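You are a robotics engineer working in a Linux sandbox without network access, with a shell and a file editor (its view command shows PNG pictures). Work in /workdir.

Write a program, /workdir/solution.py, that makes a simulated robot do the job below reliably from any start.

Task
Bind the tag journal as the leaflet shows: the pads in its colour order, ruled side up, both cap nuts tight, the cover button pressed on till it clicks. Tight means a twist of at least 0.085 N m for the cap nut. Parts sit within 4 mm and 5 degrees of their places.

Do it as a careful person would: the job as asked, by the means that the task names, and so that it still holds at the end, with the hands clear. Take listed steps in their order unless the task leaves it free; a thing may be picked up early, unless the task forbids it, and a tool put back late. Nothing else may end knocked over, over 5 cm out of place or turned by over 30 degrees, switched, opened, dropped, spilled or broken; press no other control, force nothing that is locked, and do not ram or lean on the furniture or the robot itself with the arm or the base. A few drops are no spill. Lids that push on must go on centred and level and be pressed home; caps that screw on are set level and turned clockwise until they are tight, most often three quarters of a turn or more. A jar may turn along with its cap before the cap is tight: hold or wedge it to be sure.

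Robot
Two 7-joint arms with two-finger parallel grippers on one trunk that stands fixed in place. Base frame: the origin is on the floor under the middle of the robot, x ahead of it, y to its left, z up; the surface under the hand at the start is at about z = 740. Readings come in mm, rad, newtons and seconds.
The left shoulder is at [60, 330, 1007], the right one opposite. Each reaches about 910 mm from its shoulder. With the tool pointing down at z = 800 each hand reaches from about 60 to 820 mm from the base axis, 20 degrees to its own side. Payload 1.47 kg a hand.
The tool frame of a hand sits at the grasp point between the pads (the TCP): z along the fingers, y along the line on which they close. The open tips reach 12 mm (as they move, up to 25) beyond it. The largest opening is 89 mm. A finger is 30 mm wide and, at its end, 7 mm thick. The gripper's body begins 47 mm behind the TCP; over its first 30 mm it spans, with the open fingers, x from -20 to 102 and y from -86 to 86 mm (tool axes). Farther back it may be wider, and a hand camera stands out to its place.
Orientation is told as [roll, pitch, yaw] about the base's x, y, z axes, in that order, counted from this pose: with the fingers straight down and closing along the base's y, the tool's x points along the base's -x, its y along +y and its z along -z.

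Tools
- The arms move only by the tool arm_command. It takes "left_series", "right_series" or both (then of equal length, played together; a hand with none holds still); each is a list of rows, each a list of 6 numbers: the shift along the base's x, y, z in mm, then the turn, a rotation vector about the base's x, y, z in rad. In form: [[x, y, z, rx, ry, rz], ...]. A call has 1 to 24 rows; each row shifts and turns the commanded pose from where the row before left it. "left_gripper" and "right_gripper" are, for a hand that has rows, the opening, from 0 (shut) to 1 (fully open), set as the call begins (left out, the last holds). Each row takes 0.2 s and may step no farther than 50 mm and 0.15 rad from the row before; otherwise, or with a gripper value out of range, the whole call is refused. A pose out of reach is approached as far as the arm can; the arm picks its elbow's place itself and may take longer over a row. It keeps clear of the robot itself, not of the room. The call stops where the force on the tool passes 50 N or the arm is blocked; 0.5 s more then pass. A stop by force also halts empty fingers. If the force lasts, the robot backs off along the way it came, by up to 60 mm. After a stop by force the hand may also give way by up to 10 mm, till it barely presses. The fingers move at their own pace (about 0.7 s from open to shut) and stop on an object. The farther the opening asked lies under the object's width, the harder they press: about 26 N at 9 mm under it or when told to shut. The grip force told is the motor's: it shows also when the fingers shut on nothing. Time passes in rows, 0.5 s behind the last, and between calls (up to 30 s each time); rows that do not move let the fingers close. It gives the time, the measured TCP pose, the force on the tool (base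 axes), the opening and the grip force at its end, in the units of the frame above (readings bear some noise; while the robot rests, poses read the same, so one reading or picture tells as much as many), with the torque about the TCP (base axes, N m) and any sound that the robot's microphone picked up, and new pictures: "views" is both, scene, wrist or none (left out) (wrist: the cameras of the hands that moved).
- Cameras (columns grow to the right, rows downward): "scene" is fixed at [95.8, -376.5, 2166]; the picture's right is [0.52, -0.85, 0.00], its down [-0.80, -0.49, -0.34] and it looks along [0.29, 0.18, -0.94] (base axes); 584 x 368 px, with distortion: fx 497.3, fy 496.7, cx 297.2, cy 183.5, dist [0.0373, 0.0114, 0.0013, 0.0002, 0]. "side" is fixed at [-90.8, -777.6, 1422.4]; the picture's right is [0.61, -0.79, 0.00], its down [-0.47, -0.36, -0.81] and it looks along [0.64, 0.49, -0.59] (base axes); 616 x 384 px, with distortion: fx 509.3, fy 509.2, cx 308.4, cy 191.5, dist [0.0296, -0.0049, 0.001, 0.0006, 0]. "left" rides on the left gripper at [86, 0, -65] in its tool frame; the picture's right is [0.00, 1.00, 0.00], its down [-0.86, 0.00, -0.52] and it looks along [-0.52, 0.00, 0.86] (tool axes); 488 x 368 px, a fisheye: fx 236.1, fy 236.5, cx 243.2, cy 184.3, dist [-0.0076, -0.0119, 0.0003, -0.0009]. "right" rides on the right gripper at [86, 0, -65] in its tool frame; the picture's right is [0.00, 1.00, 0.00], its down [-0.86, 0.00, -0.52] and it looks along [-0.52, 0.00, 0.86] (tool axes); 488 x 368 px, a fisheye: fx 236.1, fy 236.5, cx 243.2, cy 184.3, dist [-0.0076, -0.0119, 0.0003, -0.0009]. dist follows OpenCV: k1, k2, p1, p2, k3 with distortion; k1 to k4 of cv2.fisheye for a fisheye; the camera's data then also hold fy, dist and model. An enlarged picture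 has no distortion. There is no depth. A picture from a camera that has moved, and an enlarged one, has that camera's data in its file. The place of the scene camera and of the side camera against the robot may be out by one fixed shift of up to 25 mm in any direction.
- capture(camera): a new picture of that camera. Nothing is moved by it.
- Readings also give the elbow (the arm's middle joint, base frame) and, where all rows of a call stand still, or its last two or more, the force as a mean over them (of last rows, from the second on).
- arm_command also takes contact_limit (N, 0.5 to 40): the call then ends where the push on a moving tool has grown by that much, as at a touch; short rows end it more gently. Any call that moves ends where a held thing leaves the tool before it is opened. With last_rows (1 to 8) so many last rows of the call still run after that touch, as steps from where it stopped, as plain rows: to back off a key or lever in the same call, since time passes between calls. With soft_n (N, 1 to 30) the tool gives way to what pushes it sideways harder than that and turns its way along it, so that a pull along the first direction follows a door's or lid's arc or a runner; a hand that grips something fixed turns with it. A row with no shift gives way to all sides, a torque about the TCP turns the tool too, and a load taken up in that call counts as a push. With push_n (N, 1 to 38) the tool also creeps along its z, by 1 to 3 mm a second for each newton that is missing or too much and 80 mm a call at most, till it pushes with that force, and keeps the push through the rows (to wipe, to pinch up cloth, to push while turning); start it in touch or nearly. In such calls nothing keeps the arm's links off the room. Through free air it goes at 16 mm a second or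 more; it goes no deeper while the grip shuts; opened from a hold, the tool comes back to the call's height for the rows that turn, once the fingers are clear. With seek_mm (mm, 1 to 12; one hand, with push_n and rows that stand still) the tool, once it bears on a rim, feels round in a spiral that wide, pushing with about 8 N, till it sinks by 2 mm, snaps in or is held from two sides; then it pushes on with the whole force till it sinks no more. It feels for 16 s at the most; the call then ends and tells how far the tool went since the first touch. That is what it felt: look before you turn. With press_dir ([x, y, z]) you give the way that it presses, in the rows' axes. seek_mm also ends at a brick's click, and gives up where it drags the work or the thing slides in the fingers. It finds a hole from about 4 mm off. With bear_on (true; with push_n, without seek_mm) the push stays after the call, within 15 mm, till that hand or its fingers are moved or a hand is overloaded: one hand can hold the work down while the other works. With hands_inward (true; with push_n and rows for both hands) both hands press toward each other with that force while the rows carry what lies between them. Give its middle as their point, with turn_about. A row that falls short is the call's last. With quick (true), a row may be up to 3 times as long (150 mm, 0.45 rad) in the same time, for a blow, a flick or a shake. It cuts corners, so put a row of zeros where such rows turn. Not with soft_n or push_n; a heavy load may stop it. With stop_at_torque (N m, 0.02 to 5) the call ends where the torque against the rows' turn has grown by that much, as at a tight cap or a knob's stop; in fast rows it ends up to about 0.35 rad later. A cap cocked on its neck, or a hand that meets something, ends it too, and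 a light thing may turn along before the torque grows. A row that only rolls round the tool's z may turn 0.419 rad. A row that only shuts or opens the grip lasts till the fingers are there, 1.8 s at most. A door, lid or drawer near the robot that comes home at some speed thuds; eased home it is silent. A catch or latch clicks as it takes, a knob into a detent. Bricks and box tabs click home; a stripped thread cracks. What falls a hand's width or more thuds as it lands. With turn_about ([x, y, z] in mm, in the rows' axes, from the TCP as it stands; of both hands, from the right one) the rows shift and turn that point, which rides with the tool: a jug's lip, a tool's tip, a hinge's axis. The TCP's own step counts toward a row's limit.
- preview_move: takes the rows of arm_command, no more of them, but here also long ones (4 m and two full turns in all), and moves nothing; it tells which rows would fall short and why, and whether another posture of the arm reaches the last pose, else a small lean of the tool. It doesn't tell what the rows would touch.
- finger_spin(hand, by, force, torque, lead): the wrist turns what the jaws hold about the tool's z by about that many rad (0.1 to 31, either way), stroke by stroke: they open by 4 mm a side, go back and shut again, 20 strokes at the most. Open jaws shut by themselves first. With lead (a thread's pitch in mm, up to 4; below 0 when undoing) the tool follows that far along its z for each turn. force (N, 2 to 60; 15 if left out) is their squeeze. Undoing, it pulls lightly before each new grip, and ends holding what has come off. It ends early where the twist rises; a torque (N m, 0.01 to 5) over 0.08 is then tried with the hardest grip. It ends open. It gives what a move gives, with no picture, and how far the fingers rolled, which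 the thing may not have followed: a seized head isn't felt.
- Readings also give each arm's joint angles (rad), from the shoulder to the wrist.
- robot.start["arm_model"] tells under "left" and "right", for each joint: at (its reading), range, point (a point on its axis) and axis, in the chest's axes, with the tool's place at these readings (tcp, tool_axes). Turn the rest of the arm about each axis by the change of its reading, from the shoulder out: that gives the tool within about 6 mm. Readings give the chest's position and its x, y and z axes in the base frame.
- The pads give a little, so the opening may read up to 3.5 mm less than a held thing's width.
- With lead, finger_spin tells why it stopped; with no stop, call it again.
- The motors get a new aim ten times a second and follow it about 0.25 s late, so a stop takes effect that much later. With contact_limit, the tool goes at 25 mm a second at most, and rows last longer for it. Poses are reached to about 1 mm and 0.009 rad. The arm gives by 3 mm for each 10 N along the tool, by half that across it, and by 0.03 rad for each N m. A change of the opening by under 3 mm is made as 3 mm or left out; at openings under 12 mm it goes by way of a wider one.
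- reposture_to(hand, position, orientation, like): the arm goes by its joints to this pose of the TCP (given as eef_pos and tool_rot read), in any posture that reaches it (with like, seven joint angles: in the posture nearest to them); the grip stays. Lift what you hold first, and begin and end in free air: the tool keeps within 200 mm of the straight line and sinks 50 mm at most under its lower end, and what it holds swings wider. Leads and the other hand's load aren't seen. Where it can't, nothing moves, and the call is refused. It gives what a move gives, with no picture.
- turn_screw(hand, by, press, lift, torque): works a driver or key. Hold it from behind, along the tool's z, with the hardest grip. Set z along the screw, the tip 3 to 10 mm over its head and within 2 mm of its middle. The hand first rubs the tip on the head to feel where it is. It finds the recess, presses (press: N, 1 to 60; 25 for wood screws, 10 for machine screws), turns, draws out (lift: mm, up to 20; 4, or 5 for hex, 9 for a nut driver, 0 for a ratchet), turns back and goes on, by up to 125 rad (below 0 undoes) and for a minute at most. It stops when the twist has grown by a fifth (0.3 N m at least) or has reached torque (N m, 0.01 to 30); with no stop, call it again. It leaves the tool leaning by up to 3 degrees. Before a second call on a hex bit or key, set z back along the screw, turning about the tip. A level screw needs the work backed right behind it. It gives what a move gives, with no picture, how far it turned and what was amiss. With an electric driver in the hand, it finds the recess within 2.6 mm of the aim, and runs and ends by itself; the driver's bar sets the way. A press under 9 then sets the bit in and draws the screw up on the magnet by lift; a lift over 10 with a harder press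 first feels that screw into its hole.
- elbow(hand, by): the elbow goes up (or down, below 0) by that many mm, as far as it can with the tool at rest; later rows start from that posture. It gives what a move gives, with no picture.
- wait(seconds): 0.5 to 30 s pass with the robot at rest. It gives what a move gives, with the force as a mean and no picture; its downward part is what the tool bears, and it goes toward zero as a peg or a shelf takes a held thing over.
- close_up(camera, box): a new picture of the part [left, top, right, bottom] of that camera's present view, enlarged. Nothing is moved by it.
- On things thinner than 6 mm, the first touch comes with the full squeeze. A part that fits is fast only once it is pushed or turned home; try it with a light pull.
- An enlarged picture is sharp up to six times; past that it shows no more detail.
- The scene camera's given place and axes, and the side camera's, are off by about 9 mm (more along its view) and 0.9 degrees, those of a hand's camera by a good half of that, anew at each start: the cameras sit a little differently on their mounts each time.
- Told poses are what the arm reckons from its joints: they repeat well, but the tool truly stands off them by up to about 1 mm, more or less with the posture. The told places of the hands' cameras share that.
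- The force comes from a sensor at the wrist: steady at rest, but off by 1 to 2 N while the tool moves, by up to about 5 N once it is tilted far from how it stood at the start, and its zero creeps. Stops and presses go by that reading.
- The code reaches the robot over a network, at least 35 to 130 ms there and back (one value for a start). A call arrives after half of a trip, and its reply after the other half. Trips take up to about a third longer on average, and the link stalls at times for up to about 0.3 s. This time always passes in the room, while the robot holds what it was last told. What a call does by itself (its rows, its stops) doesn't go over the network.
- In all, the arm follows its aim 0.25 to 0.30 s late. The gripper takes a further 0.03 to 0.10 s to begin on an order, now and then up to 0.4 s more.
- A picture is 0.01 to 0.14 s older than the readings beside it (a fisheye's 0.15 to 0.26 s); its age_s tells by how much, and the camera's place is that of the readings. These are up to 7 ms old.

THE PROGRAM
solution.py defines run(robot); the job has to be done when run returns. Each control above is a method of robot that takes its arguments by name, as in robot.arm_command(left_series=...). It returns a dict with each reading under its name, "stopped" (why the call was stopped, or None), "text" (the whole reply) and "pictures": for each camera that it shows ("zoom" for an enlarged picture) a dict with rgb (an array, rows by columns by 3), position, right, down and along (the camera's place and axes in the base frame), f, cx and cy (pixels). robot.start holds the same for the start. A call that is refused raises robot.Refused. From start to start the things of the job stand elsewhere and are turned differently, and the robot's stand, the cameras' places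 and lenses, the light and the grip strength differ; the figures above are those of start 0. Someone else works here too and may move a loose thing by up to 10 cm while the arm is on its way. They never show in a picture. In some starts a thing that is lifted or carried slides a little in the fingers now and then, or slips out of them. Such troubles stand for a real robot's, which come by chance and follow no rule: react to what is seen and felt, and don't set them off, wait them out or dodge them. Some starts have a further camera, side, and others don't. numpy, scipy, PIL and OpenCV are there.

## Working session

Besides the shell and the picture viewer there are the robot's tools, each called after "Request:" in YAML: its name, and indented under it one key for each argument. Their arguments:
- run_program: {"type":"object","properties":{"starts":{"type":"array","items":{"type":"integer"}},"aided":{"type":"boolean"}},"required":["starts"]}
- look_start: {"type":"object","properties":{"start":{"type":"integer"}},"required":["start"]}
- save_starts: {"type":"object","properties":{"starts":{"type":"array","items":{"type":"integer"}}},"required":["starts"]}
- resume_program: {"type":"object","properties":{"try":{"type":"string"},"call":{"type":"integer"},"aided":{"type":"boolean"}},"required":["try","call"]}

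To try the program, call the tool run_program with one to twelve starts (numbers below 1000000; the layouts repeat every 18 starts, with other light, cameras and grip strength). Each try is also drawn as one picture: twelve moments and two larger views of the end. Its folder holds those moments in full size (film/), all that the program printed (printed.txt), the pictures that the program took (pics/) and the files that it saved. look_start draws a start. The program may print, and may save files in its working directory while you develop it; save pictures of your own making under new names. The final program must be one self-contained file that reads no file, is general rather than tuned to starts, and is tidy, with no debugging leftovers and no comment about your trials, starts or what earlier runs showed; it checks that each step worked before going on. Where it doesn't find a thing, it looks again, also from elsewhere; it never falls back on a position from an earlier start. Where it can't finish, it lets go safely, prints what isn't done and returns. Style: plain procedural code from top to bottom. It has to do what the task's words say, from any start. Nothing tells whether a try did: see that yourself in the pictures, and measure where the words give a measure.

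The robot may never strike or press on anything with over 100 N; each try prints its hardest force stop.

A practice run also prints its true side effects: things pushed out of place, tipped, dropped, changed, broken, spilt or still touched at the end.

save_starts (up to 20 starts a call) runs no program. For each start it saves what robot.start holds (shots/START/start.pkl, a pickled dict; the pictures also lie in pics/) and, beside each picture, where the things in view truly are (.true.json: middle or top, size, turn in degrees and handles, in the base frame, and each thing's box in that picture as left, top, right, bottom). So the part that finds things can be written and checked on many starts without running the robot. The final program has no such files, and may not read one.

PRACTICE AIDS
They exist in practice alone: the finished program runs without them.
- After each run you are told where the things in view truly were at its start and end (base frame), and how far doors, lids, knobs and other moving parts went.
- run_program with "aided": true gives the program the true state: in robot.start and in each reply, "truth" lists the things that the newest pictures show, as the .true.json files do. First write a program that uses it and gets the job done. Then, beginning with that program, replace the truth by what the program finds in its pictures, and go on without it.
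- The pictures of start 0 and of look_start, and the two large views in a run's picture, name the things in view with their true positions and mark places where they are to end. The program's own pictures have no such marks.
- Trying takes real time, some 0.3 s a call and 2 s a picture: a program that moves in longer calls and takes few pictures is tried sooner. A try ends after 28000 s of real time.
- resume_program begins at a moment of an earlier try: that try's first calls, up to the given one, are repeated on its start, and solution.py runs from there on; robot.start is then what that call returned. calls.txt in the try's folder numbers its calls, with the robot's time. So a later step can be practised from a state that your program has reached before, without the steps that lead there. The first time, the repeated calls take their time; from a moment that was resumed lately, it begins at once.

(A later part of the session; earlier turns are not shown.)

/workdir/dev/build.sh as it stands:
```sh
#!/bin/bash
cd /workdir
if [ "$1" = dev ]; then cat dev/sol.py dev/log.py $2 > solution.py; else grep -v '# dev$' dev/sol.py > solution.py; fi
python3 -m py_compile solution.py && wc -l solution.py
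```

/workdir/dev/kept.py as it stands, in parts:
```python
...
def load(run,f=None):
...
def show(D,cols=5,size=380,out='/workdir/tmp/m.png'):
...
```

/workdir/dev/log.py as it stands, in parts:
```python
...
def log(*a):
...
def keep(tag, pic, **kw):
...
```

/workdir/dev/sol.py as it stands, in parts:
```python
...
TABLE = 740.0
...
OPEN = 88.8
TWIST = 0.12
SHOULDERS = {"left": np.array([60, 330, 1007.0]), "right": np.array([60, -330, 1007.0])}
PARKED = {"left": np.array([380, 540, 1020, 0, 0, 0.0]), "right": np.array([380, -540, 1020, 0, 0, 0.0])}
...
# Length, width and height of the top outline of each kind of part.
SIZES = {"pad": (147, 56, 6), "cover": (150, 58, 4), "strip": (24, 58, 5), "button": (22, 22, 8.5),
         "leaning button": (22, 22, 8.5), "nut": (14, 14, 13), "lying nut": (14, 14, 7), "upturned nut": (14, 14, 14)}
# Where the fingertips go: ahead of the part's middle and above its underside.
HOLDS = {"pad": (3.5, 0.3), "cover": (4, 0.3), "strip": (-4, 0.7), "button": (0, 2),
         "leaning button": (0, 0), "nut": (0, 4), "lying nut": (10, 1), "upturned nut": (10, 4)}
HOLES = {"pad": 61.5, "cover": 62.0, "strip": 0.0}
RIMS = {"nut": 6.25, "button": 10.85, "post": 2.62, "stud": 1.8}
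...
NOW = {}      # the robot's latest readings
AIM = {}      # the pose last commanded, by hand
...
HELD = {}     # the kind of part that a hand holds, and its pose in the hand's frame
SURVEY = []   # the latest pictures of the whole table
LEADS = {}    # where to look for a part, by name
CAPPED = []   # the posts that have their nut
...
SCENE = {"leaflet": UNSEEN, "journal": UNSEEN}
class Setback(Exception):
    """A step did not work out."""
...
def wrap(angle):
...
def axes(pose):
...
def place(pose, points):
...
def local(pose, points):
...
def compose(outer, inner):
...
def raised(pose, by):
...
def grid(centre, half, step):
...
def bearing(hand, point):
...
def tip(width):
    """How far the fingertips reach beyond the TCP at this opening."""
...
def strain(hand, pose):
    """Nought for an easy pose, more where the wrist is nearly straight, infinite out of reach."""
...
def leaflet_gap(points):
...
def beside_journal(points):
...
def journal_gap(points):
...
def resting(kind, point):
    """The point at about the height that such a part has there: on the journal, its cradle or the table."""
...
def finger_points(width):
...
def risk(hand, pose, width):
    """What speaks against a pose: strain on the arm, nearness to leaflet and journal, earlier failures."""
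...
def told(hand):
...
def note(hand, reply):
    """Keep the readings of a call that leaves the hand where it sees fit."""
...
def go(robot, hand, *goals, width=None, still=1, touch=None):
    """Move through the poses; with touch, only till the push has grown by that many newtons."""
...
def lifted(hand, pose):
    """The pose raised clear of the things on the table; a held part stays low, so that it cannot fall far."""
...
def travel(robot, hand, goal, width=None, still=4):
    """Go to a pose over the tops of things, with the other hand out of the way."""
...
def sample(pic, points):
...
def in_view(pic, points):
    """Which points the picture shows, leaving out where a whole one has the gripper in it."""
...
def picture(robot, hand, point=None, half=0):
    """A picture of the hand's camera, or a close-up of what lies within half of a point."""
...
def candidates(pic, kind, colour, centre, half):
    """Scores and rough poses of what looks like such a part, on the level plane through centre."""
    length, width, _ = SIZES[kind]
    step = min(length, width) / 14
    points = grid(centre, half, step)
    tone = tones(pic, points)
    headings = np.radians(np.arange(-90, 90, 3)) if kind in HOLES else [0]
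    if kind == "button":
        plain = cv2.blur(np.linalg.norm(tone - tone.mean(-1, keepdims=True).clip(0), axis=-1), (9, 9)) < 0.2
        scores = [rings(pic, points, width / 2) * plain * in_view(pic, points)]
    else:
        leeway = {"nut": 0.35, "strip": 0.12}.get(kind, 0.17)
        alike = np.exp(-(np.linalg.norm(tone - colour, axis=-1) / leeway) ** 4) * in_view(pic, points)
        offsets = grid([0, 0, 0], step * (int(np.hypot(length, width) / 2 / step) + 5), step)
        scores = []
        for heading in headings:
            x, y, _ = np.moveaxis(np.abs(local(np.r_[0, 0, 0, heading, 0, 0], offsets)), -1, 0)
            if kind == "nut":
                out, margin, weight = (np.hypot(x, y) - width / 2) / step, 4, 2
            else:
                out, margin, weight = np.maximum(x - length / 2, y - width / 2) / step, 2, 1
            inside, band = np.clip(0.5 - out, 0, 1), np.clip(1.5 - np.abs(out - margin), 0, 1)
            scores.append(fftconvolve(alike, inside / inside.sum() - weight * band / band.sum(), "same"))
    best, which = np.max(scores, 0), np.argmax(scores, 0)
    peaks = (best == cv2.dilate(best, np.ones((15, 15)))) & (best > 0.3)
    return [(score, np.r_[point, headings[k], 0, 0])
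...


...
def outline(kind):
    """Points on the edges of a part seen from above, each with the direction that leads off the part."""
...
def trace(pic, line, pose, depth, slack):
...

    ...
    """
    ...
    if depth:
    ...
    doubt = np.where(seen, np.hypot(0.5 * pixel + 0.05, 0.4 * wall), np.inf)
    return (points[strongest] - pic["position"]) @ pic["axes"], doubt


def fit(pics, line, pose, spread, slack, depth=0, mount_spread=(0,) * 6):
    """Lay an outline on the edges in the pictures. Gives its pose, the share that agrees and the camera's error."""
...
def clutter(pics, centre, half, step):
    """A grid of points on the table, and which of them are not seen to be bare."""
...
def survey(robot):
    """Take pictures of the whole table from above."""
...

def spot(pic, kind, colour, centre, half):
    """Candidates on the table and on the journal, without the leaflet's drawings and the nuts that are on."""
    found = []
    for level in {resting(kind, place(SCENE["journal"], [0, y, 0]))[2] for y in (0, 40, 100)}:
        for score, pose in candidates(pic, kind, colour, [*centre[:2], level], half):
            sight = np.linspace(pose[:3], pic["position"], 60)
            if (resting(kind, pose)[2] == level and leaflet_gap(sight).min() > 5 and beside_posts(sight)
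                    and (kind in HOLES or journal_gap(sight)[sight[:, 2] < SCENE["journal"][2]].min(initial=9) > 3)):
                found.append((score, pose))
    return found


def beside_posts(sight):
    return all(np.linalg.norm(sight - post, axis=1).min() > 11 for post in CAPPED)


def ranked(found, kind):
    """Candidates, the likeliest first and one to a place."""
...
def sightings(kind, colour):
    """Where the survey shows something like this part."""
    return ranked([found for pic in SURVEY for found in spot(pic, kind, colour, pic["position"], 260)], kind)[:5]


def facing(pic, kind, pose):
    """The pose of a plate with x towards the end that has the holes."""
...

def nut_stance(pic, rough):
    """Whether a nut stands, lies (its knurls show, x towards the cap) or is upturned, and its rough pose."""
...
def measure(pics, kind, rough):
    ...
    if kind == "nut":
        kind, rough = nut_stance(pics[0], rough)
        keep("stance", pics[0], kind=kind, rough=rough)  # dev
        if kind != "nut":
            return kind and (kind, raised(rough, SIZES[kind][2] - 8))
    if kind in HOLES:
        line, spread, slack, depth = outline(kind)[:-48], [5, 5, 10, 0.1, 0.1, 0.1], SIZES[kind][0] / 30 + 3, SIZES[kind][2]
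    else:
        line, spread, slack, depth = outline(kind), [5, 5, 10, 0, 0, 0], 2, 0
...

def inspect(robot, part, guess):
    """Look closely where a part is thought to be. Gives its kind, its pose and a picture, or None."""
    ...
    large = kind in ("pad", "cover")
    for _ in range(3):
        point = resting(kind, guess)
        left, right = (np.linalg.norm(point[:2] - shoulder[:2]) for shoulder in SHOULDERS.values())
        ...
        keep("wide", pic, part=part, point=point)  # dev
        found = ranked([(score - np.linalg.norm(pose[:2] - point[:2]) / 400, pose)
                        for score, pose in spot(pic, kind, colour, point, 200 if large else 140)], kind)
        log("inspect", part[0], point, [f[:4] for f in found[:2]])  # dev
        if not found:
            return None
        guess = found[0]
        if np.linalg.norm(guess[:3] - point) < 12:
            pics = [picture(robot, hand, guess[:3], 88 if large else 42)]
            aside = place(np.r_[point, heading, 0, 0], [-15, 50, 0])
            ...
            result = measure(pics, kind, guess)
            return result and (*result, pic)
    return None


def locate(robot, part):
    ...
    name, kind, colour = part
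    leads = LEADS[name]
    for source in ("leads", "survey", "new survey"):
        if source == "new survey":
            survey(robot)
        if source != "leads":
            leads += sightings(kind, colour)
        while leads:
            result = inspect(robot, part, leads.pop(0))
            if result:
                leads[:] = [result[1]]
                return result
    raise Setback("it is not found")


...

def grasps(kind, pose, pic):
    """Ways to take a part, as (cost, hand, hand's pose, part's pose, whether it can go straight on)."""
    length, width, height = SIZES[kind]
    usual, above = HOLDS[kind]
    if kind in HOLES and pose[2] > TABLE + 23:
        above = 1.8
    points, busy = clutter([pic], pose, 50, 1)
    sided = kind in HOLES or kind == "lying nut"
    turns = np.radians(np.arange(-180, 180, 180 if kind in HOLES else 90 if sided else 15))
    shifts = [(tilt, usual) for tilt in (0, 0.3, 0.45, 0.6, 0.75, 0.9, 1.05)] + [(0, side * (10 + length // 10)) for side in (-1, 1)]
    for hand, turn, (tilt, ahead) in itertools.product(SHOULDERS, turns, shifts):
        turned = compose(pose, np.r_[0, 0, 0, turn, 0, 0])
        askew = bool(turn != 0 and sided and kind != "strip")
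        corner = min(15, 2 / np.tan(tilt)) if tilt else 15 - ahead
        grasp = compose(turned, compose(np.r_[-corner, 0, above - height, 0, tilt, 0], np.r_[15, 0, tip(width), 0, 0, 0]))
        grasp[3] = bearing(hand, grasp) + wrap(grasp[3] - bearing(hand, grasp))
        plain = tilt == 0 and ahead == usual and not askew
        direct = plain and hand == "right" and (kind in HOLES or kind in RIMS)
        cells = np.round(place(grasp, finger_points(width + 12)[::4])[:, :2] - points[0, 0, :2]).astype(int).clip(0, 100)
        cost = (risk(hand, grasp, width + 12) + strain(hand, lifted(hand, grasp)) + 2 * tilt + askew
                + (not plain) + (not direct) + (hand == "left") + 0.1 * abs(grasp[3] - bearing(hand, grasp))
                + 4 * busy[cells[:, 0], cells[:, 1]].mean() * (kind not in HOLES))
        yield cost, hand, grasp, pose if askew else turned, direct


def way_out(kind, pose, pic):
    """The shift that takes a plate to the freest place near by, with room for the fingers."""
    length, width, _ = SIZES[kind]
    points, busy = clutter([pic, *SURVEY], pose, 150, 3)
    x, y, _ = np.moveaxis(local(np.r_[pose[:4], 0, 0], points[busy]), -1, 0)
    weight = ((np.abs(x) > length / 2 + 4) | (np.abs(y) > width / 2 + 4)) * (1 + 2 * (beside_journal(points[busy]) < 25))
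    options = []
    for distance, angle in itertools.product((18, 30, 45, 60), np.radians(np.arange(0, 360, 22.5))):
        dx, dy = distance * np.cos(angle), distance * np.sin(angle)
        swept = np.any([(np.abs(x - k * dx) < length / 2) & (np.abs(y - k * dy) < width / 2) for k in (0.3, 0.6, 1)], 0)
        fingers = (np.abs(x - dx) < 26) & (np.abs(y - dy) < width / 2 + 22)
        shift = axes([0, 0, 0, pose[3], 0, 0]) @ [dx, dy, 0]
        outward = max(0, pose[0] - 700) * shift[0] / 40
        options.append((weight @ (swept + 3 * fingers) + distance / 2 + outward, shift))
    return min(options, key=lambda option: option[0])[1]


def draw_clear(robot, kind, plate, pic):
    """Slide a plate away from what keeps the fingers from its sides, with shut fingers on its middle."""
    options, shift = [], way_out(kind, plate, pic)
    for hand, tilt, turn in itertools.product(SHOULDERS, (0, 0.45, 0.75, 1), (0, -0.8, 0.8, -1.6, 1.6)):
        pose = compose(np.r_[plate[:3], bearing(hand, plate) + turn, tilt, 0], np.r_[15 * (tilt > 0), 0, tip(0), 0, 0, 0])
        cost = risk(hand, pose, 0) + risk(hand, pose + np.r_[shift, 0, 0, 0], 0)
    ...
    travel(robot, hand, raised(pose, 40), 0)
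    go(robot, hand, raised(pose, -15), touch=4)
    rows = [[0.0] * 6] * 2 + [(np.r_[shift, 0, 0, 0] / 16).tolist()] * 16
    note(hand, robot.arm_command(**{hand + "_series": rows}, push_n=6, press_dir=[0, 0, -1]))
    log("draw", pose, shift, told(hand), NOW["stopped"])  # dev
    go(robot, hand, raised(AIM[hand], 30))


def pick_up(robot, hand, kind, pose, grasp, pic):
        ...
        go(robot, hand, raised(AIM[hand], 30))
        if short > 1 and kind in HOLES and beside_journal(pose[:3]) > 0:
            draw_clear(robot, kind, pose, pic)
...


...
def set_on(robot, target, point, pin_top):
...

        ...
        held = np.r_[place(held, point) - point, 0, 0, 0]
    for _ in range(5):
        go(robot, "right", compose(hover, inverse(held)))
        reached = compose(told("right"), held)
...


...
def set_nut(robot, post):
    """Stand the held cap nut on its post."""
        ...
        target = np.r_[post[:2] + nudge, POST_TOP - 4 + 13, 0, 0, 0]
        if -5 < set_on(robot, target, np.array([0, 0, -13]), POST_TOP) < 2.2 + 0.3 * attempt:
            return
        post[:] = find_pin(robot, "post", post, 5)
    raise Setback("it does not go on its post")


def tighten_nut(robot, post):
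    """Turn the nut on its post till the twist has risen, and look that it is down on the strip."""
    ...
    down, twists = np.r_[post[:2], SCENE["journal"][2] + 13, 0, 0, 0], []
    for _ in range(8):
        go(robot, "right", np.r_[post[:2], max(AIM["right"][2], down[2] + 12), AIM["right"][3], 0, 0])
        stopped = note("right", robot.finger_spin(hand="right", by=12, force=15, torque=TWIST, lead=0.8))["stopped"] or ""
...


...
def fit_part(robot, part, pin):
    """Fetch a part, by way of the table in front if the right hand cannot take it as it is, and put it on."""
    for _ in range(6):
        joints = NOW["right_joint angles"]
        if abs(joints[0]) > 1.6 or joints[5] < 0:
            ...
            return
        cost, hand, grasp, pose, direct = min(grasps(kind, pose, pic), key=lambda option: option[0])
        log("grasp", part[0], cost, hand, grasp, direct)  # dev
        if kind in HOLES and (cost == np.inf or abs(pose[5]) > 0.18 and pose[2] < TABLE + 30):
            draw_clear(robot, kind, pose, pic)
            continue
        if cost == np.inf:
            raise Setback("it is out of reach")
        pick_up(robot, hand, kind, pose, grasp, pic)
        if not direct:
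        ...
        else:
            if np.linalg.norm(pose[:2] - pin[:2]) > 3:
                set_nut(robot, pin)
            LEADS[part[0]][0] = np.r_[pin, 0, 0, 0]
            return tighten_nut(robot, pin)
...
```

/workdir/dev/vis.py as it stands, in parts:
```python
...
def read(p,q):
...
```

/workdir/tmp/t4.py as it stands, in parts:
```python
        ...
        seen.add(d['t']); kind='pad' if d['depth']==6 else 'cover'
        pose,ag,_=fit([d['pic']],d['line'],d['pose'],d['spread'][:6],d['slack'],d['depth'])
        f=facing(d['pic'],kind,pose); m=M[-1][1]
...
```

View /workdir/tmp/m.png

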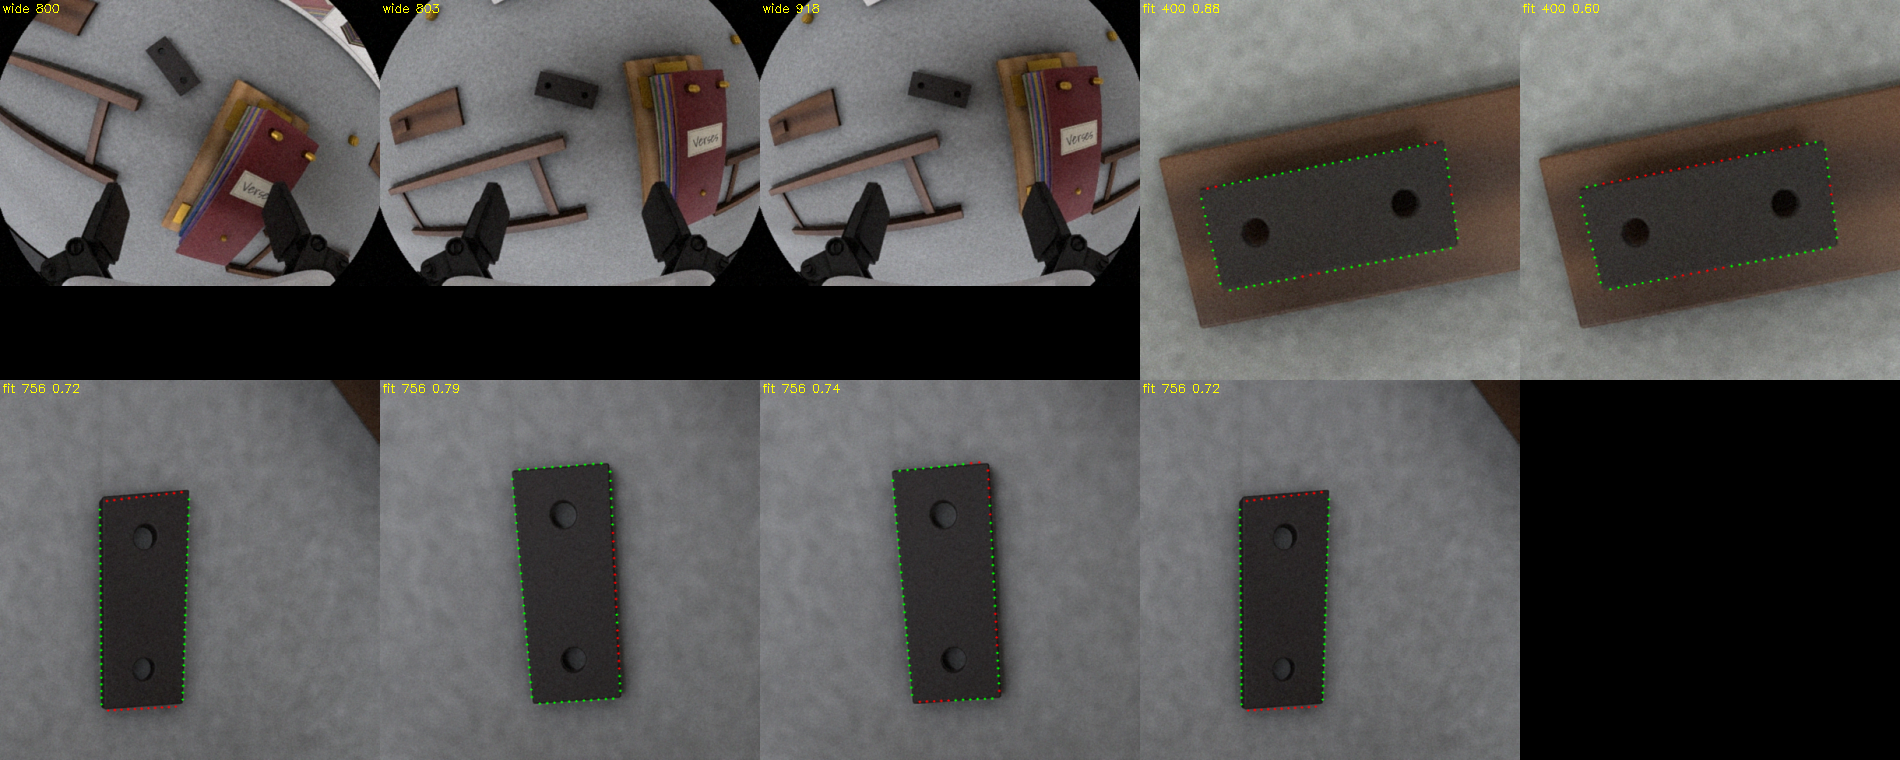

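```bash
cd /workdir && sed -i "s/d\['spread'\]/d['spread'][:6]/g" tmp/t11.py && python3 tmp/t11.py
```

```text
02831 557 | z760.3 t-0.00 r+0.01 0.85 0.80 | z761.0 t-0.01 r+0.04 0.87 0.86
02831 588 | z743.7 t+0.01 r-0.03 1.00 0.97 | z744.1 t-0.01 r-0.01 1.00 1.00
02831 614 | z805.6 t+0.07 r-0.03 1.00 0.96 | z806.2 t+0.02 r-0.03 1.00 0.99
02928 726 | z760.1 t+0.02 r-0.00 0.85 0.72 | z760.2 t+0.03 r+0.00 0.81 0.67
02928 756 | z743.7 t+0.17 r+0.00 0.90 0.74 | z744.9 t+0.07 r+0.00 0.90 0.80
02928 784 | z745.7 t+0.14 r-0.00 0.87 0.78 | z746.4 t+0.05 r-0.00 0.87 0.74
02928 921 | z744.6 t+0.10 r-0.00 1.00 0.99 | z745.5 t+0.03 r-0.00 1.00 1.00
02928 944 | z807.2 t+0.10 r-0.02 1.00 0.78 | z808.0 t+0.03 r-0.02 1.00 0.79
02931 770 | z759.8 t+0.01 r-0.00 0.81 0.84 | z760.0 t+0.02 r+0.01 0.81 0.87
02931 803 | z744.5 t+0.02 r+0.03 1.00 0.93 | z744.7 t-0.00 r+0.03 1.00 1.00
02931 826 | z807.2 t+0.04 r+0.16 0.96 0.94 | z808.0 t+0.03 r+0.18 0.96 0.94
02931 847 | z805.2 t+0.03 r-0.01 1.00 1.00 | z805.9 t-0.00 r+0.02 1.00 0.99
02934 843 | z759.7 t+0.01 r+0.01 0.81 0.71 | z760.4 t+0.01 r+0.05 0.81 0.76
02934 872 | z742.0 t+0.09 r+0.00 1.00 0.94 | z743.7 t-0.04 r+0.00 1.00 1.00
02934 903 | z743.4 t+0.00 r-0.03 1.00 0.64 | z744.1 t+0.00 r+0.00 1.00 0.64
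02934 939 | z742.7 t-0.02 r-0.05 0.99 0.66 | z743.1 t-0.03 r-0.02 0.99 0.66
02934 973 | z742.7 t-0.01 r-0.05 1.00 0.97 | z743.1 t-0.01 r-0.03 1.00 0.96
02934 1010 | z742.8 t-0.01 r-0.05 0.99 0.64 | z743.1 t-0.04 r-0.02 0.99 0.69
02934 1048 | z742.8 t+0.00 r-0.03 1.00 0.75 | z743.4 t+0.00 r-0.01 1.00 0.64
02934 1083 | z744.2 t+0.02 r-0.02 0.99 0.94 | z744.6 t+0.02 r+0.01 0.99 0.93
02934 1124 | z743.1 t-0.01 r-0.02 1.00 0.94 | z743.5 t-0.01 r+0.01 1.00 0.87
02934 1157 | z743.2 t-0.02 r-0.03 0.99 0.99 | z743.5 t-0.03 r-0.01 0.99 0.98
02934 1192 | z742.7 t+0.01 r-0.04 0.95 0.96 | z743.1 t+0.01 r-0.01 0.95 0.96
02934 1224 | z743.4 t-0.00 r-0.02 1.00 1.00 | z743.8 t-0.00 r+0.00 1.00 1.00
02934 1262 | z743.1 t+0.01 r-0.04 1.00 0.97 | z743.6 t+0.01 r-0.01 1.00 0.97
02934 1290 | z742.8 t+0.02 r-0.02 0.79 0.84 | z743.5 t+0.00 r-0.00 0.81 0.84
02934 1317 | z805.0 t-0.00 r-0.01 0.88 0.84 | z805.1 t-0.01 r-0.01 0.88 0.77
```

```bash
cd /workdir && cat > tmp/t12.py <<'E'
import sys; sys.path.insert(0,'dev')
from kept import *
import glob, inspect as I
src=I.getsource(sol.trace).replace("    return (points[strongest] - pic", "    return (points[strongest] - SHARE * wall[:, None] * (line[:, 3:] @ axes(pose).T) - pic")
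exec(src, sol.__dict__)
S=[]
for r in sorted(glob.glob('runs/02[06789]*/kept.pkl')):
    run=r.split('/')[1]; last=-9
    for d in load(run,lambda d:d['tag']=='fit' and d['depth']==5 and d['slack']==4):
        if d['t']-last<1: continue
        last=d['t']; s=f"{run[:3]}{run[9:]} {d['t']:.0f}"; P=[]
        for share in (0,0.8):
            sol.SHARE=share
            p,a,_=fit([d['pic']],d['line'],d['pose'],d['spread'][:6],d['slack'],5); P.append(p)
            s+=f" | t{p[4]:+.2f} r{p[5]:+.2f} {a:.2f}"
        print(s,(P[1]-P[0])[:3]); S.append(d)
show(S[:5],5,380)
E
python3 tmp/t12.py
```

```text
0200 705 | t-0.15 r-0.00 0.98 | t-0.14 r-0.00 0.49 [ 0.07 -0.    0.12]
0201 463 | t+0.10 r+0.00 0.96 | t+0.10 r+0.00 0.45 [0.01 0.01 0.09]
0204 420 | t-0.09 r+0.01 0.99 | t-0.09 r+0.00 0.50 [ 0.07 -0.01  0.11]
0204 433 | t-0.00 r+0.00 0.98 | t-0.00 r+0.00 0.51 [ 0.08 -0.02  0.14]
0205 469 | t-0.07 r-0.00 0.98 | t-0.07 r-0.00 0.51 [-0.05 -0.03 -0.02]
0206 472 | t-0.07 r-0.00 0.98 | t-0.07 r-0.00 0.51 [0.01 0.   0.05]
02621 510 | t-0.03 r+0.01 1.00 | t-0.03 r+0.01 0.51 [ 0.04 -0.02  0.07]
02626 595 | t-0.09 r+0.00 1.00 | t-0.08 r+0.00 0.50 [-0.02 -0.01  0.01]
02626 606 | t-0.00 r+0.00 0.99 | t-0.00 r+0.00 0.50 [ 0.07 -0.01  0.09]
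02627 523 | t-0.08 r-0.00 0.98 | t-0.08 r-0.00 0.51 [ 0.1  -0.01  0.14]
02628 542 | t-0.15 r+0.00 0.96 | t-0.15 r+0.00 0.48 [ 0.09 -0.02  0.1 ]
02629 493 | t-0.19 r-0.01 0.70 | t+0.07 r-0.01 0.40 [-2.86  2.    0.45]
02629 507 | t+0.15 r-0.02 0.88 | t+0.15 r-0.02 0.46 [-0.11  0.03 -0.13]
02634 461 | t-0.09 r-0.01 0.97 | t-0.09 r-0.01 0.50 [ 0.09 -0.01  0.12]
02635 462 | t+0.07 r+0.00 0.92 | t+0.07 r+0.00 0.49 [-0.01 -0.01  0.01]
02643 386 | t-0.01 r-0.01 0.97 | t-0.01 r-0.01 0.49 [0.05 0.   0.09]
02651 576 | t+0.01 r+0.00 1.00 | t+0.01 r+0.00 0.49 [0.04 0.01 0.07]
02831 600 | t+0.01 r+0.02 0.98 | t+0.01 r+0.02 0.50 [-0.1  -0.01 -0.06]
02928 932 | t-0.08 r-0.00 0.93 | t-0.08 r-0.00 0.50 [0.05 0.01 0.09]
02931 835 | t-0.00 r-0.01 0.97 | t-0.00 r-0.01 0.51 [-0.06  0.01 -0.04]
02934 1302 | t+0.00 r+0.01 0.98 | t+0.01 r+0.01 0.50 [ 0.07 -0.02  0.1 ]
```

View /workdir/tmp/m.png

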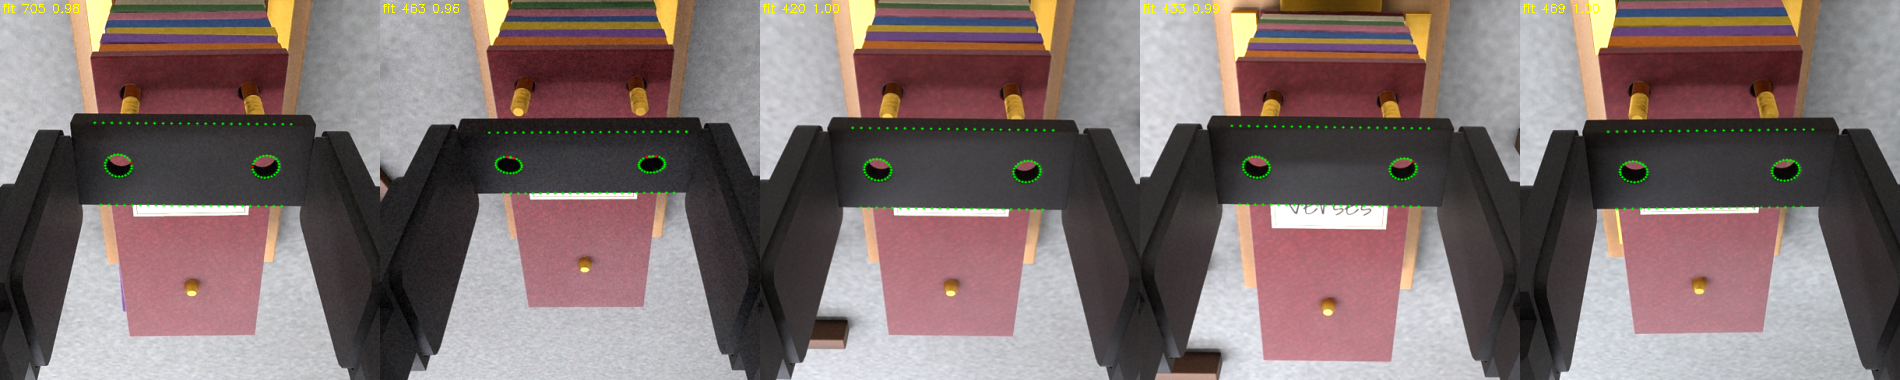

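```bash
cd /workdir && cp dev/sol.py dev/sol_v3.py && cat > tmp/ed.py <<'E'
import re
s=open('/workdir/dev/sol.py').read()
def rep(a,b,n=1):
    global s
    assert s.count(a)==n,(s.count(a),a)
    s=s.replace(a,b)
def fn(name,new):
    global s
    m=re.search(r'^def %s\(.*?(?=^\n\n(?:def |# )|\Z)'%name,s,re.S|re.M)
    assert m,name
    s=s[:m.start()]+new.strip('\n')+'\n'+s[m.end():]
def save(): open('/workdir/dev/sol.py','w').write(s)
E
cat > tmp/e1.py <<'E'
exec(open('/workdir/tmp/ed.py').read())
rep('TWIST = 0.12\n','TIGHT, SNUG = 0.1, 0.15   # the twist that a nut has to reach, and the most that it is given\n')
rep('''SIZES = {"pad": (147, 56, 6), "cover": (150, 58, 4), "strip": (24, 58, 5), "button": (22, 22, 8.5),
         "leaning button": (22, 22, 8.5), "nut": (14, 14, 13), "lying nut": (14, 14, 7), "upturned nut": (14, 14, 14)}''',
'''SIZES = {"pad": (147, 56, 6), "cover": (150, 58, 4), "strip": (24, 58, 5), "crosswise strip": (58, 24, 5),
         "button": (22, 22, 8.5), "leaning button": (22, 22, 8.5),
         "nut": (14, 14, 13), "lying nut": (14, 14, 7), "upturned nut": (14, 14, 14)}''')
rep('''"strip": (-4, 0.7), "button": (0, 2),
         "leaning button": (0, 0), "nut"''','''"strip": (-4, 0.7), "crosswise strip": (0, 0.7),
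         "button": (0, 2), "leaning button": (0, 0), "nut"''')
rep('''        leeway = {"nut": 0.35, "strip": 0.12}.get(kind, 0.17)
        alike = np.exp(-(np.linalg.norm(tone - colour, axis=-1) / leeway) ** 4) * in_view(pic, points)
''','''        leeway, unlike = {"nut": 0.35, "strip": 0.12}.get(kind, 0.17), tone - colour
        if kind == "strip":
            unlike -= unlike.mean(-1, keepdims=True).clip(None, 0)
        alike = np.exp(-(np.linalg.norm(unlike, axis=-1) / leeway) ** 4) * in_view(pic, points)
''')
fn('spot','''
def spot(pic, kind, colour, centre, half):
    """Candidates on table, cradle and journal, without the leaflet's drawings and the nuts that are on."""
    found = []
    for level in {resting(kind, place(SCENE["journal"], [0, y, 0]))[2] for y in (0, 40, 100)}:
        for score, pose in candidates(pic, kind, colour, [*centre[:2], level], half):
            sight = np.linspace(pose[:3], pic["position"], 60)
            borne = level in [resting(kind, point)[2] for point in grid(pose, 12, 12).reshape(-1, 3)]
            hidden = journal_gap(sight)[sight[:, 2] < SCENE["journal"][2]].min(initial=9) < 3 and kind not in HOLES
            capped = any(np.linalg.norm(sight - post, axis=1).min() < 11 for post in CAPPED)
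            if borne and not hidden and not capped and leaflet_gap(sight).min() > 5:
                found.append((score, pose))
    return found
''')
rep('''def beside_posts(sight):
    return all(np.linalg.norm(sight - post, axis=1).min() > 11 for post in CAPPED)


''','')
rep('''pic["position"], 260)], kind)[:5]''','''pic["position"], 260)], kind)[:7]''')
fn('nut_stance','''
def brass_patch(pic, rough):
    """The middle of a patch of brass as wide as a nut, or None; a grid of points there and which show brass."""
    points = grid(rough, 18, 0.2)
    level = cv2.GaussianBlur(np.log(sample(pic, points) + 2), (0, 0), 1)
    brass = cv2.morphologyEx((level[..., 1] - level[..., 2] > 0.5).astype(np.uint8), cv2.MORPH_CLOSE, np.ones((5, 5)))
    cv2.drawContours(brass, cv2.findContours(brass, cv2.RETR_EXTERNAL, cv2.CHAIN_APPROX_SIMPLE)[0], -1, 1, -1)
    inside = cv2.distanceTransform(np.pad(brass, 1), cv2.DIST_L2, 5)[1:-1, 1:-1] * 0.2
    log("blob", inside.max())  # dev
    middle = points[inside > inside.max() - 0.5].mean(0) if 5.3 < inside.max() < 10 else None
    return middle, points, brass > 0


def nut_stance(pics, rough):
    """Whether a nut stands, lies (its knurls show, x towards the cap) or is upturned, and its rough pose."""
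    middle, points, brass = brass_patch(pics[0], rough)
    if middle is None:
        return None, None
    pose, distance = np.r_[middle, 0, 0, 0], np.linalg.norm(points - middle, axis=-1)
    light = cv2.GaussianBlur(np.log(sample(pics[0], points)[..., 1] + 2), (0, 0), 1)
    gx, gy = np.gradient(light, 0.2)
    stripes = ((gx + 1j * gy) ** 2)[distance < 4.5].mean()
    hollow = light[(distance > 3.5) & (distance < 5.5)].mean() - light[distance < 2].mean()
    kind = "lying nut" if abs(stripes) > 0.04 else "upturned nut" if hollow > 0.22 else "nut"
    if kind == "lying nut":
        pose[3] = np.angle(-stripes) / 2
        x, y, _ = np.moveaxis(local(pose, points), -1, 0)
        brass &= distance < 10
        x -= np.percentile(x[brass], [1, 99]).mean()
        ahead, behind = (brass[(np.abs(x - end) < 0.6) & (np.abs(y) > 4)].sum() for end in (5.2, -5.2))
        log("ends", ahead, behind)  # dev
        pose[3] += np.pi * (ahead > behind)
    other = brass_patch(pics[1], middle)[0] if len(pics) > 1 else None
    if other is not None:
        base = (pics[1]["position"] - pics[0]["position"])[:2]
        parallax = (middle - other)[:2] @ base / (base @ base)
        pose[:3] += (pics[0]["position"] - middle) * parallax / (1 + parallax)
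    pose[2] = max(pose[2], TABLE + 7) + SIZES[kind][2] - 7
    log("stance", kind, abs(stripes), hollow, pose)  # dev
    return kind, pose


def is_ruled(pic, pose):
    """Whether fine lines run across the face of a pad."""
    face = np.log(sample(pic, place(pose, grid([0, 0, 0], 20, 0.25))).mean(-1) + 2)
    fine = (face - cv2.GaussianBlur(face, (0, 0), 4))[8:-8, 8:-8]
    return fine.mean(1).std() > 1.6 * fine.mean(0).std()
''')
rep('''        kind, rough = nut_stance(pics[0], rough)
        keep("stance", pics[0], kind=kind, rough=rough)  # dev
        if kind != "nut":
            return kind and (kind, raised(rough, SIZES[kind][2] - 8))
''','''        keep("stance", pics[0], more=pics[1:], rough=rough)  # dev
        kind, rough = nut_stance(pics, rough)
        if kind != "nut":
            return kind and (kind, rough)
''')
rep('''    if kind in HOLES:
        return (kind, facing(pics[0], kind, pose)) if agree > 0.6 else None
''','''    if kind == "pad" and agree > 0.6 and not is_ruled(pics[0], pose):
        raise Setback("its ruled side is not up")
    if kind == "strip" and abs(pose[4]) < 0.2:
        pose[4] = 0
    if kind in HOLES:
        return (kind, facing(pics[0], kind, pose)) if agree > 0.6 else None
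''')
rep('def inspect(robot, part, guess):','def inspect(robot, part, guess, mistaken):')
rep('''    for _ in range(3):
        point = resting''','''    for _ in range(5):
        point = resting''')
rep('''        found = ranked([(score - np.linalg.norm(pose[:2] - point[:2]) / 400, pose)
                        for score, pose in spot(pic, kind, colour, point, 200 if large else 140)], kind)
''','''        found = ranked([(score - np.linalg.norm(pose[:2] - point[:2]) / 400, pose)
                        for score, pose in spot(pic, kind, colour, point, 200 if large else 140)
                        if all(np.linalg.norm(pose[:2] - other[:2]) > 12 for other in mistaken)], kind)
''')
rep('''        if np.linalg.norm(guess[:3] - point) < 12:
''','''        if np.linalg.norm(guess[:2] - point[:2]) < 12:
            point = guess[:3]
''')
rep('''            return result and (*result, pic)
''','''            if result:
                return *result, pic
            mistaken.append(guess)
''')
rep('''    leads = LEADS[name]
    for source in ("leads", "survey", "new survey"):
        if source == "new survey":
            survey(robot)
''','''    leads, mistaken = LEADS[name], []
    for source in ("leads", "survey", "new survey"):
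        if source == "new survey":
            survey(robot)
            mistaken.clear()
''')
rep('inspect(robot, part, leads.pop(0))','inspect(robot, part, leads.pop(0), mistaken)')
fn('grasps','''
def grasps(kind, pose, pic):
    """Ways to take a part, as (cost, hand, hand's pose, part's kind and pose, whether it can go straight on)."""
    if kind == "strip":
        yield from grasps("crosswise strip", compose(pose, np.r_[0, 0, 0, np.pi / 2, 0, 0]), pic)
    length, width, height = SIZES[kind]
    usual, above = HOLDS[kind]
    if kind in HOLES and pose[2] > TABLE + 23:
        above = 1.8
    points, busy = clutter([pic], pose, 60, 1)
    crowding = 4 if length == width else 10 * (pose[2] - height < TABLE + 9)
    rolled = 10 * (abs(pose[5]) > 0.18 and pose[2] < TABLE + 30)
    turns = np.radians(np.arange(-180, 180, 15 if length == width else 180))
    shifts = [(tilt, usual) for tilt in (0, 0.3, 0.45, 0.6, 0.75, 0.9, 1.05)]
    shifts += [(0, side * (10 + length // 10)) for side in (-1, 1)]
    for hand, turn, (tilt, ahead) in itertools.product(SHOULDERS, turns, shifts):
        turned = compose(pose, np.r_[0, 0, 0, turn, 0, 0])
        askew = bool(turn) and kind in ("pad", "cover", "lying nut")
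        corner = min(15, 2 / np.tan(tilt)) if tilt else 15 - ahead
        fingertip = compose(turned, np.r_[-corner, 0, above - height, 0, tilt, 0])
        grasp = compose(fingertip, np.r_[15, 0, tip(width), 0, 0, 0])
        twist = wrap(grasp[3] - bearing(hand, grasp))
        grasp[3] = bearing(hand, grasp) + twist
        plain = tilt == 0 and ahead == usual and not askew
        direct = plain and hand == "right" and (kind in HOLES or kind in RIMS)
        cells = place(grasp, finger_points(width + 12)[::4])[:, :2] - points[0, 0, :2]
        cost = (risk(hand, grasp, width + 12) + strain(hand, lifted(hand, grasp)) + 2 * tilt + 0.1 * abs(twist)
                + askew * (1 + 2 * abs(np.sin(2 * turn))) + (not plain) + (not direct) + (hand == "left")
                + crowding * busy[tuple(np.round(cells).astype(int).clip(0, 120).T)].mean() + rolled)
        yield cost, hand, grasp, kind, pose if askew else turned, direct
''')
fn('way_out','''
def way_out(kind, pose, pic):
    """The shift that takes a part to the freest place near by, with room for the fingers."""
    length, width, _ = SIZES[kind]
    points, busy = clutter([pic, *SURVEY], pose, 170, 3)
    x, y, _ = np.moveaxis(local(np.r_[pose[:4], 0, 0], points), -1, 0)
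    weight = busy * ((np.abs(x) > length / 2 + 4) | (np.abs(y) > width / 2 + 4)) + 3 * (beside_journal(points) < 22)
    x, y, weight = x[weight > 0], y[weight > 0], weight[weight > 0]
    options = []
    for distance, angle in itertools.product((18, 30, 45, 60, 80), np.radians(np.arange(0, 360, 22.5))):
        dx, dy = distance * np.cos(angle), distance * np.sin(angle)
        covered = [(np.abs(x - k * dx) < length / 2) & (np.abs(y - k * dy) < width / 2) for k in (0.25, 0.5, 0.75, 1)]
        fingers = (np.abs(x - dx) < 26) & (np.abs(y - dy) < width / 2 + 22)
        shift = axes([0, 0, 0, pose[3], 0, 0]) @ [dx, dy, 0]
        outward = max(0, pose[0] - 700) * shift[0] / 40
        options.append((weight @ (np.any(covered, 0) + covered[-1] * 1.0 + 3 * fingers) + distance / 2 + outward, shift))
    return min(options, key=lambda option: option[0])[1]
''')
rep('"""Slide a plate away from what keeps','"""Slide a part away from what keeps')
rep('''    go(robot, hand, raised(pose, -15), touch=4)
    rows =''','''    go(robot, hand, raised(pose, -15), touch=4)
    if told(hand)[2] > pose[2] + 7:
        raise Setback("the fingers do not get down to it")
    rows =''')
s=s.replace('def draw_clear(robot, kind, plate, pic)','def draw_clear(robot, kind, part, pic)').replace('way_out(kind, plate, pic)','way_out(kind, part, pic)').replace('np.r_[plate[:3], bearing(hand, plate)','np.r_[part[:3], bearing(hand, part)')
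rep('if short > 1 and kind in HOLES and beside','if short > 1 and kind in ("pad", "cover") and beside')
rep('''attempt:
            return
        post[:]''','''attempt:
            go(robot, "right", width=22, still=3)
            del HELD["right"]
            return
        post[:]''')
fn('tighten_nut','''
def spin_nut(robot, grasp, turn, twist):
    """Turn a nut clockwise, by so much at the most. Tells whether it has reached the twist."""
    go(robot, "right", np.r_[grasp[:3], AIM["right"][3], 0, 0], width=22)
    stopped = note("right", robot.finger_spin(hand="right", by=turn, force=15, torque=twist, lead=0.8))["stopped"] or ""
    log("spin", twist, told("right"), NOW["right_grip_force"], NOW["text"].split("\\n")[-3:])  # dev
    if "on nothing" in stopped:
        raise Setback("the fingers lost it")
    return "torque asked for" in stopped


def tighten_nut(robot, post):
    """Screw the nut on its post down till it is tight, and look that it sits on the strip."""
    down = np.r_[post[:2], SCENE["journal"][2] + 13, 0, 0, 0]
    grasp = raised(down, 4 - 13 + tip(14))
    if np.linalg.norm(AIM["right"][:3] - grasp[:3]) > 15:
        travel(robot, "right", raised(grasp, 30), 26, still=1)
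        go(robot, "right", grasp, touch=5)
    if not any(spin_nut(robot, grasp, 12, TIGHT) for _ in range(8)):
        raise Setback("it does not get tight")
    spin_nut(robot, grasp, 2, SNUG)
    go(robot, "right", np.r_[post[:2], down[2] + 20, AIM["right"][3], 0, 0], width=26, still=4)
    pose, agree, _ = fit([picture(robot, "right", down[:3], 20)], outline("nut"), down, [1, 1, 4, 0, 0, 0], 2)
    log("seated nut", pose - down, agree)  # dev
    if agree < 0.5 or abs(pose[2] - down[2] + 0.5) > 3:
        raise Setback("it is not down on the strip")
    CAPPED.append(post)
''')
rep('''        cost, hand, grasp, pose, direct = min(grasps(kind, pose, pic), key=lambda option: option[0])
        log("grasp", part[0], cost, hand, grasp, direct)  # dev
        if kind in HOLES and (cost == np.inf or abs(pose[5]) > 0.18 and pose[2] < TABLE + 30):
            draw_clear(robot, kind, pose, pic)
            continue
        if cost == np.inf:
            raise Setback("it is out of reach")
''','''        if kind == "nut" and np.linalg.norm(pose[:2] - pin[:2]) < 6:
            return tighten_nut(robot, np.r_[pose[:2], pin[2]])
        cost, hand, grasp, kind, pose, direct = min(grasps(kind, pose, pic), key=lambda option: option[0])
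        log("grasp", kind, cost, hand, grasp, direct)  # dev
        if cost > 10:
            draw_clear(robot, kind, pose, pic)
            continue
''')
rep('''            if np.linalg.norm(pose[:2] - pin[:2]) > 3:
                set_nut(robot, pin)
''','''            set_nut(robot, pin)
''')
rep('''    for _ in range(6):
        joints''','''    for _ in range(8):
        joints''')
save()
E
python3 tmp/e1.py && dev/build.sh dev && cat > tmp/t13.py <<'E'
import sys; sys.path.insert(0,'dev')
from kept import *
import pickle
D=pickle.load(open('tmp/stance.pkl','rb'))
for d in D:
    pic=d['pic']
    if d['rough'] is None:
        s=(748-pic['position'][2]); 
        c=pic['position']+pic['axes'][:,2]*0; continue
    k,p=nut_stance([pic],d['rough'][:3]+[1,-1,0])
    if k!=d['kind'] or k=='lying nut': print(d['run'],d['t'],d['kind'],k,None if p is None else (p-d['rough'])[[0,1,3]])
E
python3 tmp/t13.py
```

```text
1175 solution.py
019_start12 601.9 lying nut lying nut [-0.47  0.01  0.  ]
020_start6 803.9 lying nut lying nut [ 0.1  -0.4   0.01]
025_start5 553.0 lying nut lying nut [ 0.16  0.41 -0.01]
029_start28 1345.8 lying nut lying nut [ 0.38 -0.13 -0.01]
029_start28 1358.5 lying nut lying nut [ 0.42 -0.13 -0.01]
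029_start28 1372.9 lying nut lying nut [ 0.33 -0.07 -0.  ]
029_start28 1385.5 lying nut lying nut [ 0.4  -0.18  0.01]
029_start28 1398.4 lying nut lying nut [ 0.36 -0.24 -0.01]
029_start28 1411.1 lying nut lying nut [ 0.38 -0.28 -0.  ]
029_start28 1423.9 lying nut lying nut [ 0.32 -0.03 -0.  ]
029_start28 1436.7 lying nut lying nut [ 0.47 -0.14  0.  ]
029_start28 1449.5 lying nut lying nut [ 0.31 -0.11 -0.  ]
029_start31 919.9 nut upturned nut [0.1  0.07 0.  ]
029_start31 943.9 nut upturned nut [-0.04  0.18  0.  ]
029_start31 966.5 nut upturned nut [-0.03 -0.18  0.  ]
029_start31 989.2 nut upturned nut [ 0.08 -0.17  0.  ]
029_start31 1013.6 nut upturned nut [0.15 0.11 0.  ]
029_start31 1038.0 nut upturned nut [0.15 0.02 0.  ]
029_start31 1061.2 nut upturned nut [0.03 0.02 0.  ]
029_start31 1084.0 nut upturned nut [-0.09  0.02  0.  ]
029_start31 1106.6 nut upturned nut [-0.1   0.01  0.  ]
029_start31 1131.7 nut upturned nut [-0.27 -0.01  0.  ]
029_start31 1155.8 nut upturned nut [ 0.08 -0.16  0.  ]
029_start34 1363.7 lying nut lying nut [-0.1  0.5 -0. ]
029_start34 1711.0 nut upturned nut [-0.09  0.06  0.  ]
029_start34 1736.1 lying nut lying nut [ 0.11 -0.26 -0.01]
```

```bash
cd /workdir && cat > dev/x_drop2.py <<'E'

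_go, DROPPED, LASTHELD = go, {}, [None]
RNG = np.random.default_rng()
def go(robot, hand, *goals, **kw):
    if hand in HELD and len(goals) > 4 and HELD[hand] is not LASTHELD[0]:
        LASTHELD[0] = HELD[hand]
        kind = HELD[hand][0]
        key = (SCENE["journal"][2], len(CAPPED))
        if DROPPED.get(key, 0) < (1 if kind in ("pad",) else 2) and RNG.random() < 0.75:
            DROPPED[key] = DROPPED.get(key, 0) + 1
            good = [k for k, g in enumerate(goals) if 25 < np.linalg.norm(g[:2] - AIM[hand][:2]) < 320]
            if good:
                k = RNG.choice(good)
                _go(robot, hand, *goals[:k + 1], still=0)
                log("DROP", kind, told(hand))
                _go(robot, hand, raised(AIM[hand], 0.1), width=NOW[hand + "_width"] + 6, still=2)
                NOW[hand + "_width"] = 0
                raise Setback("forced drop")
    return _go(robot, hand, *goals, **kw)
E
dev/build.sh dev dev/x_drop2.py
```

```text
1194 solution.py
```

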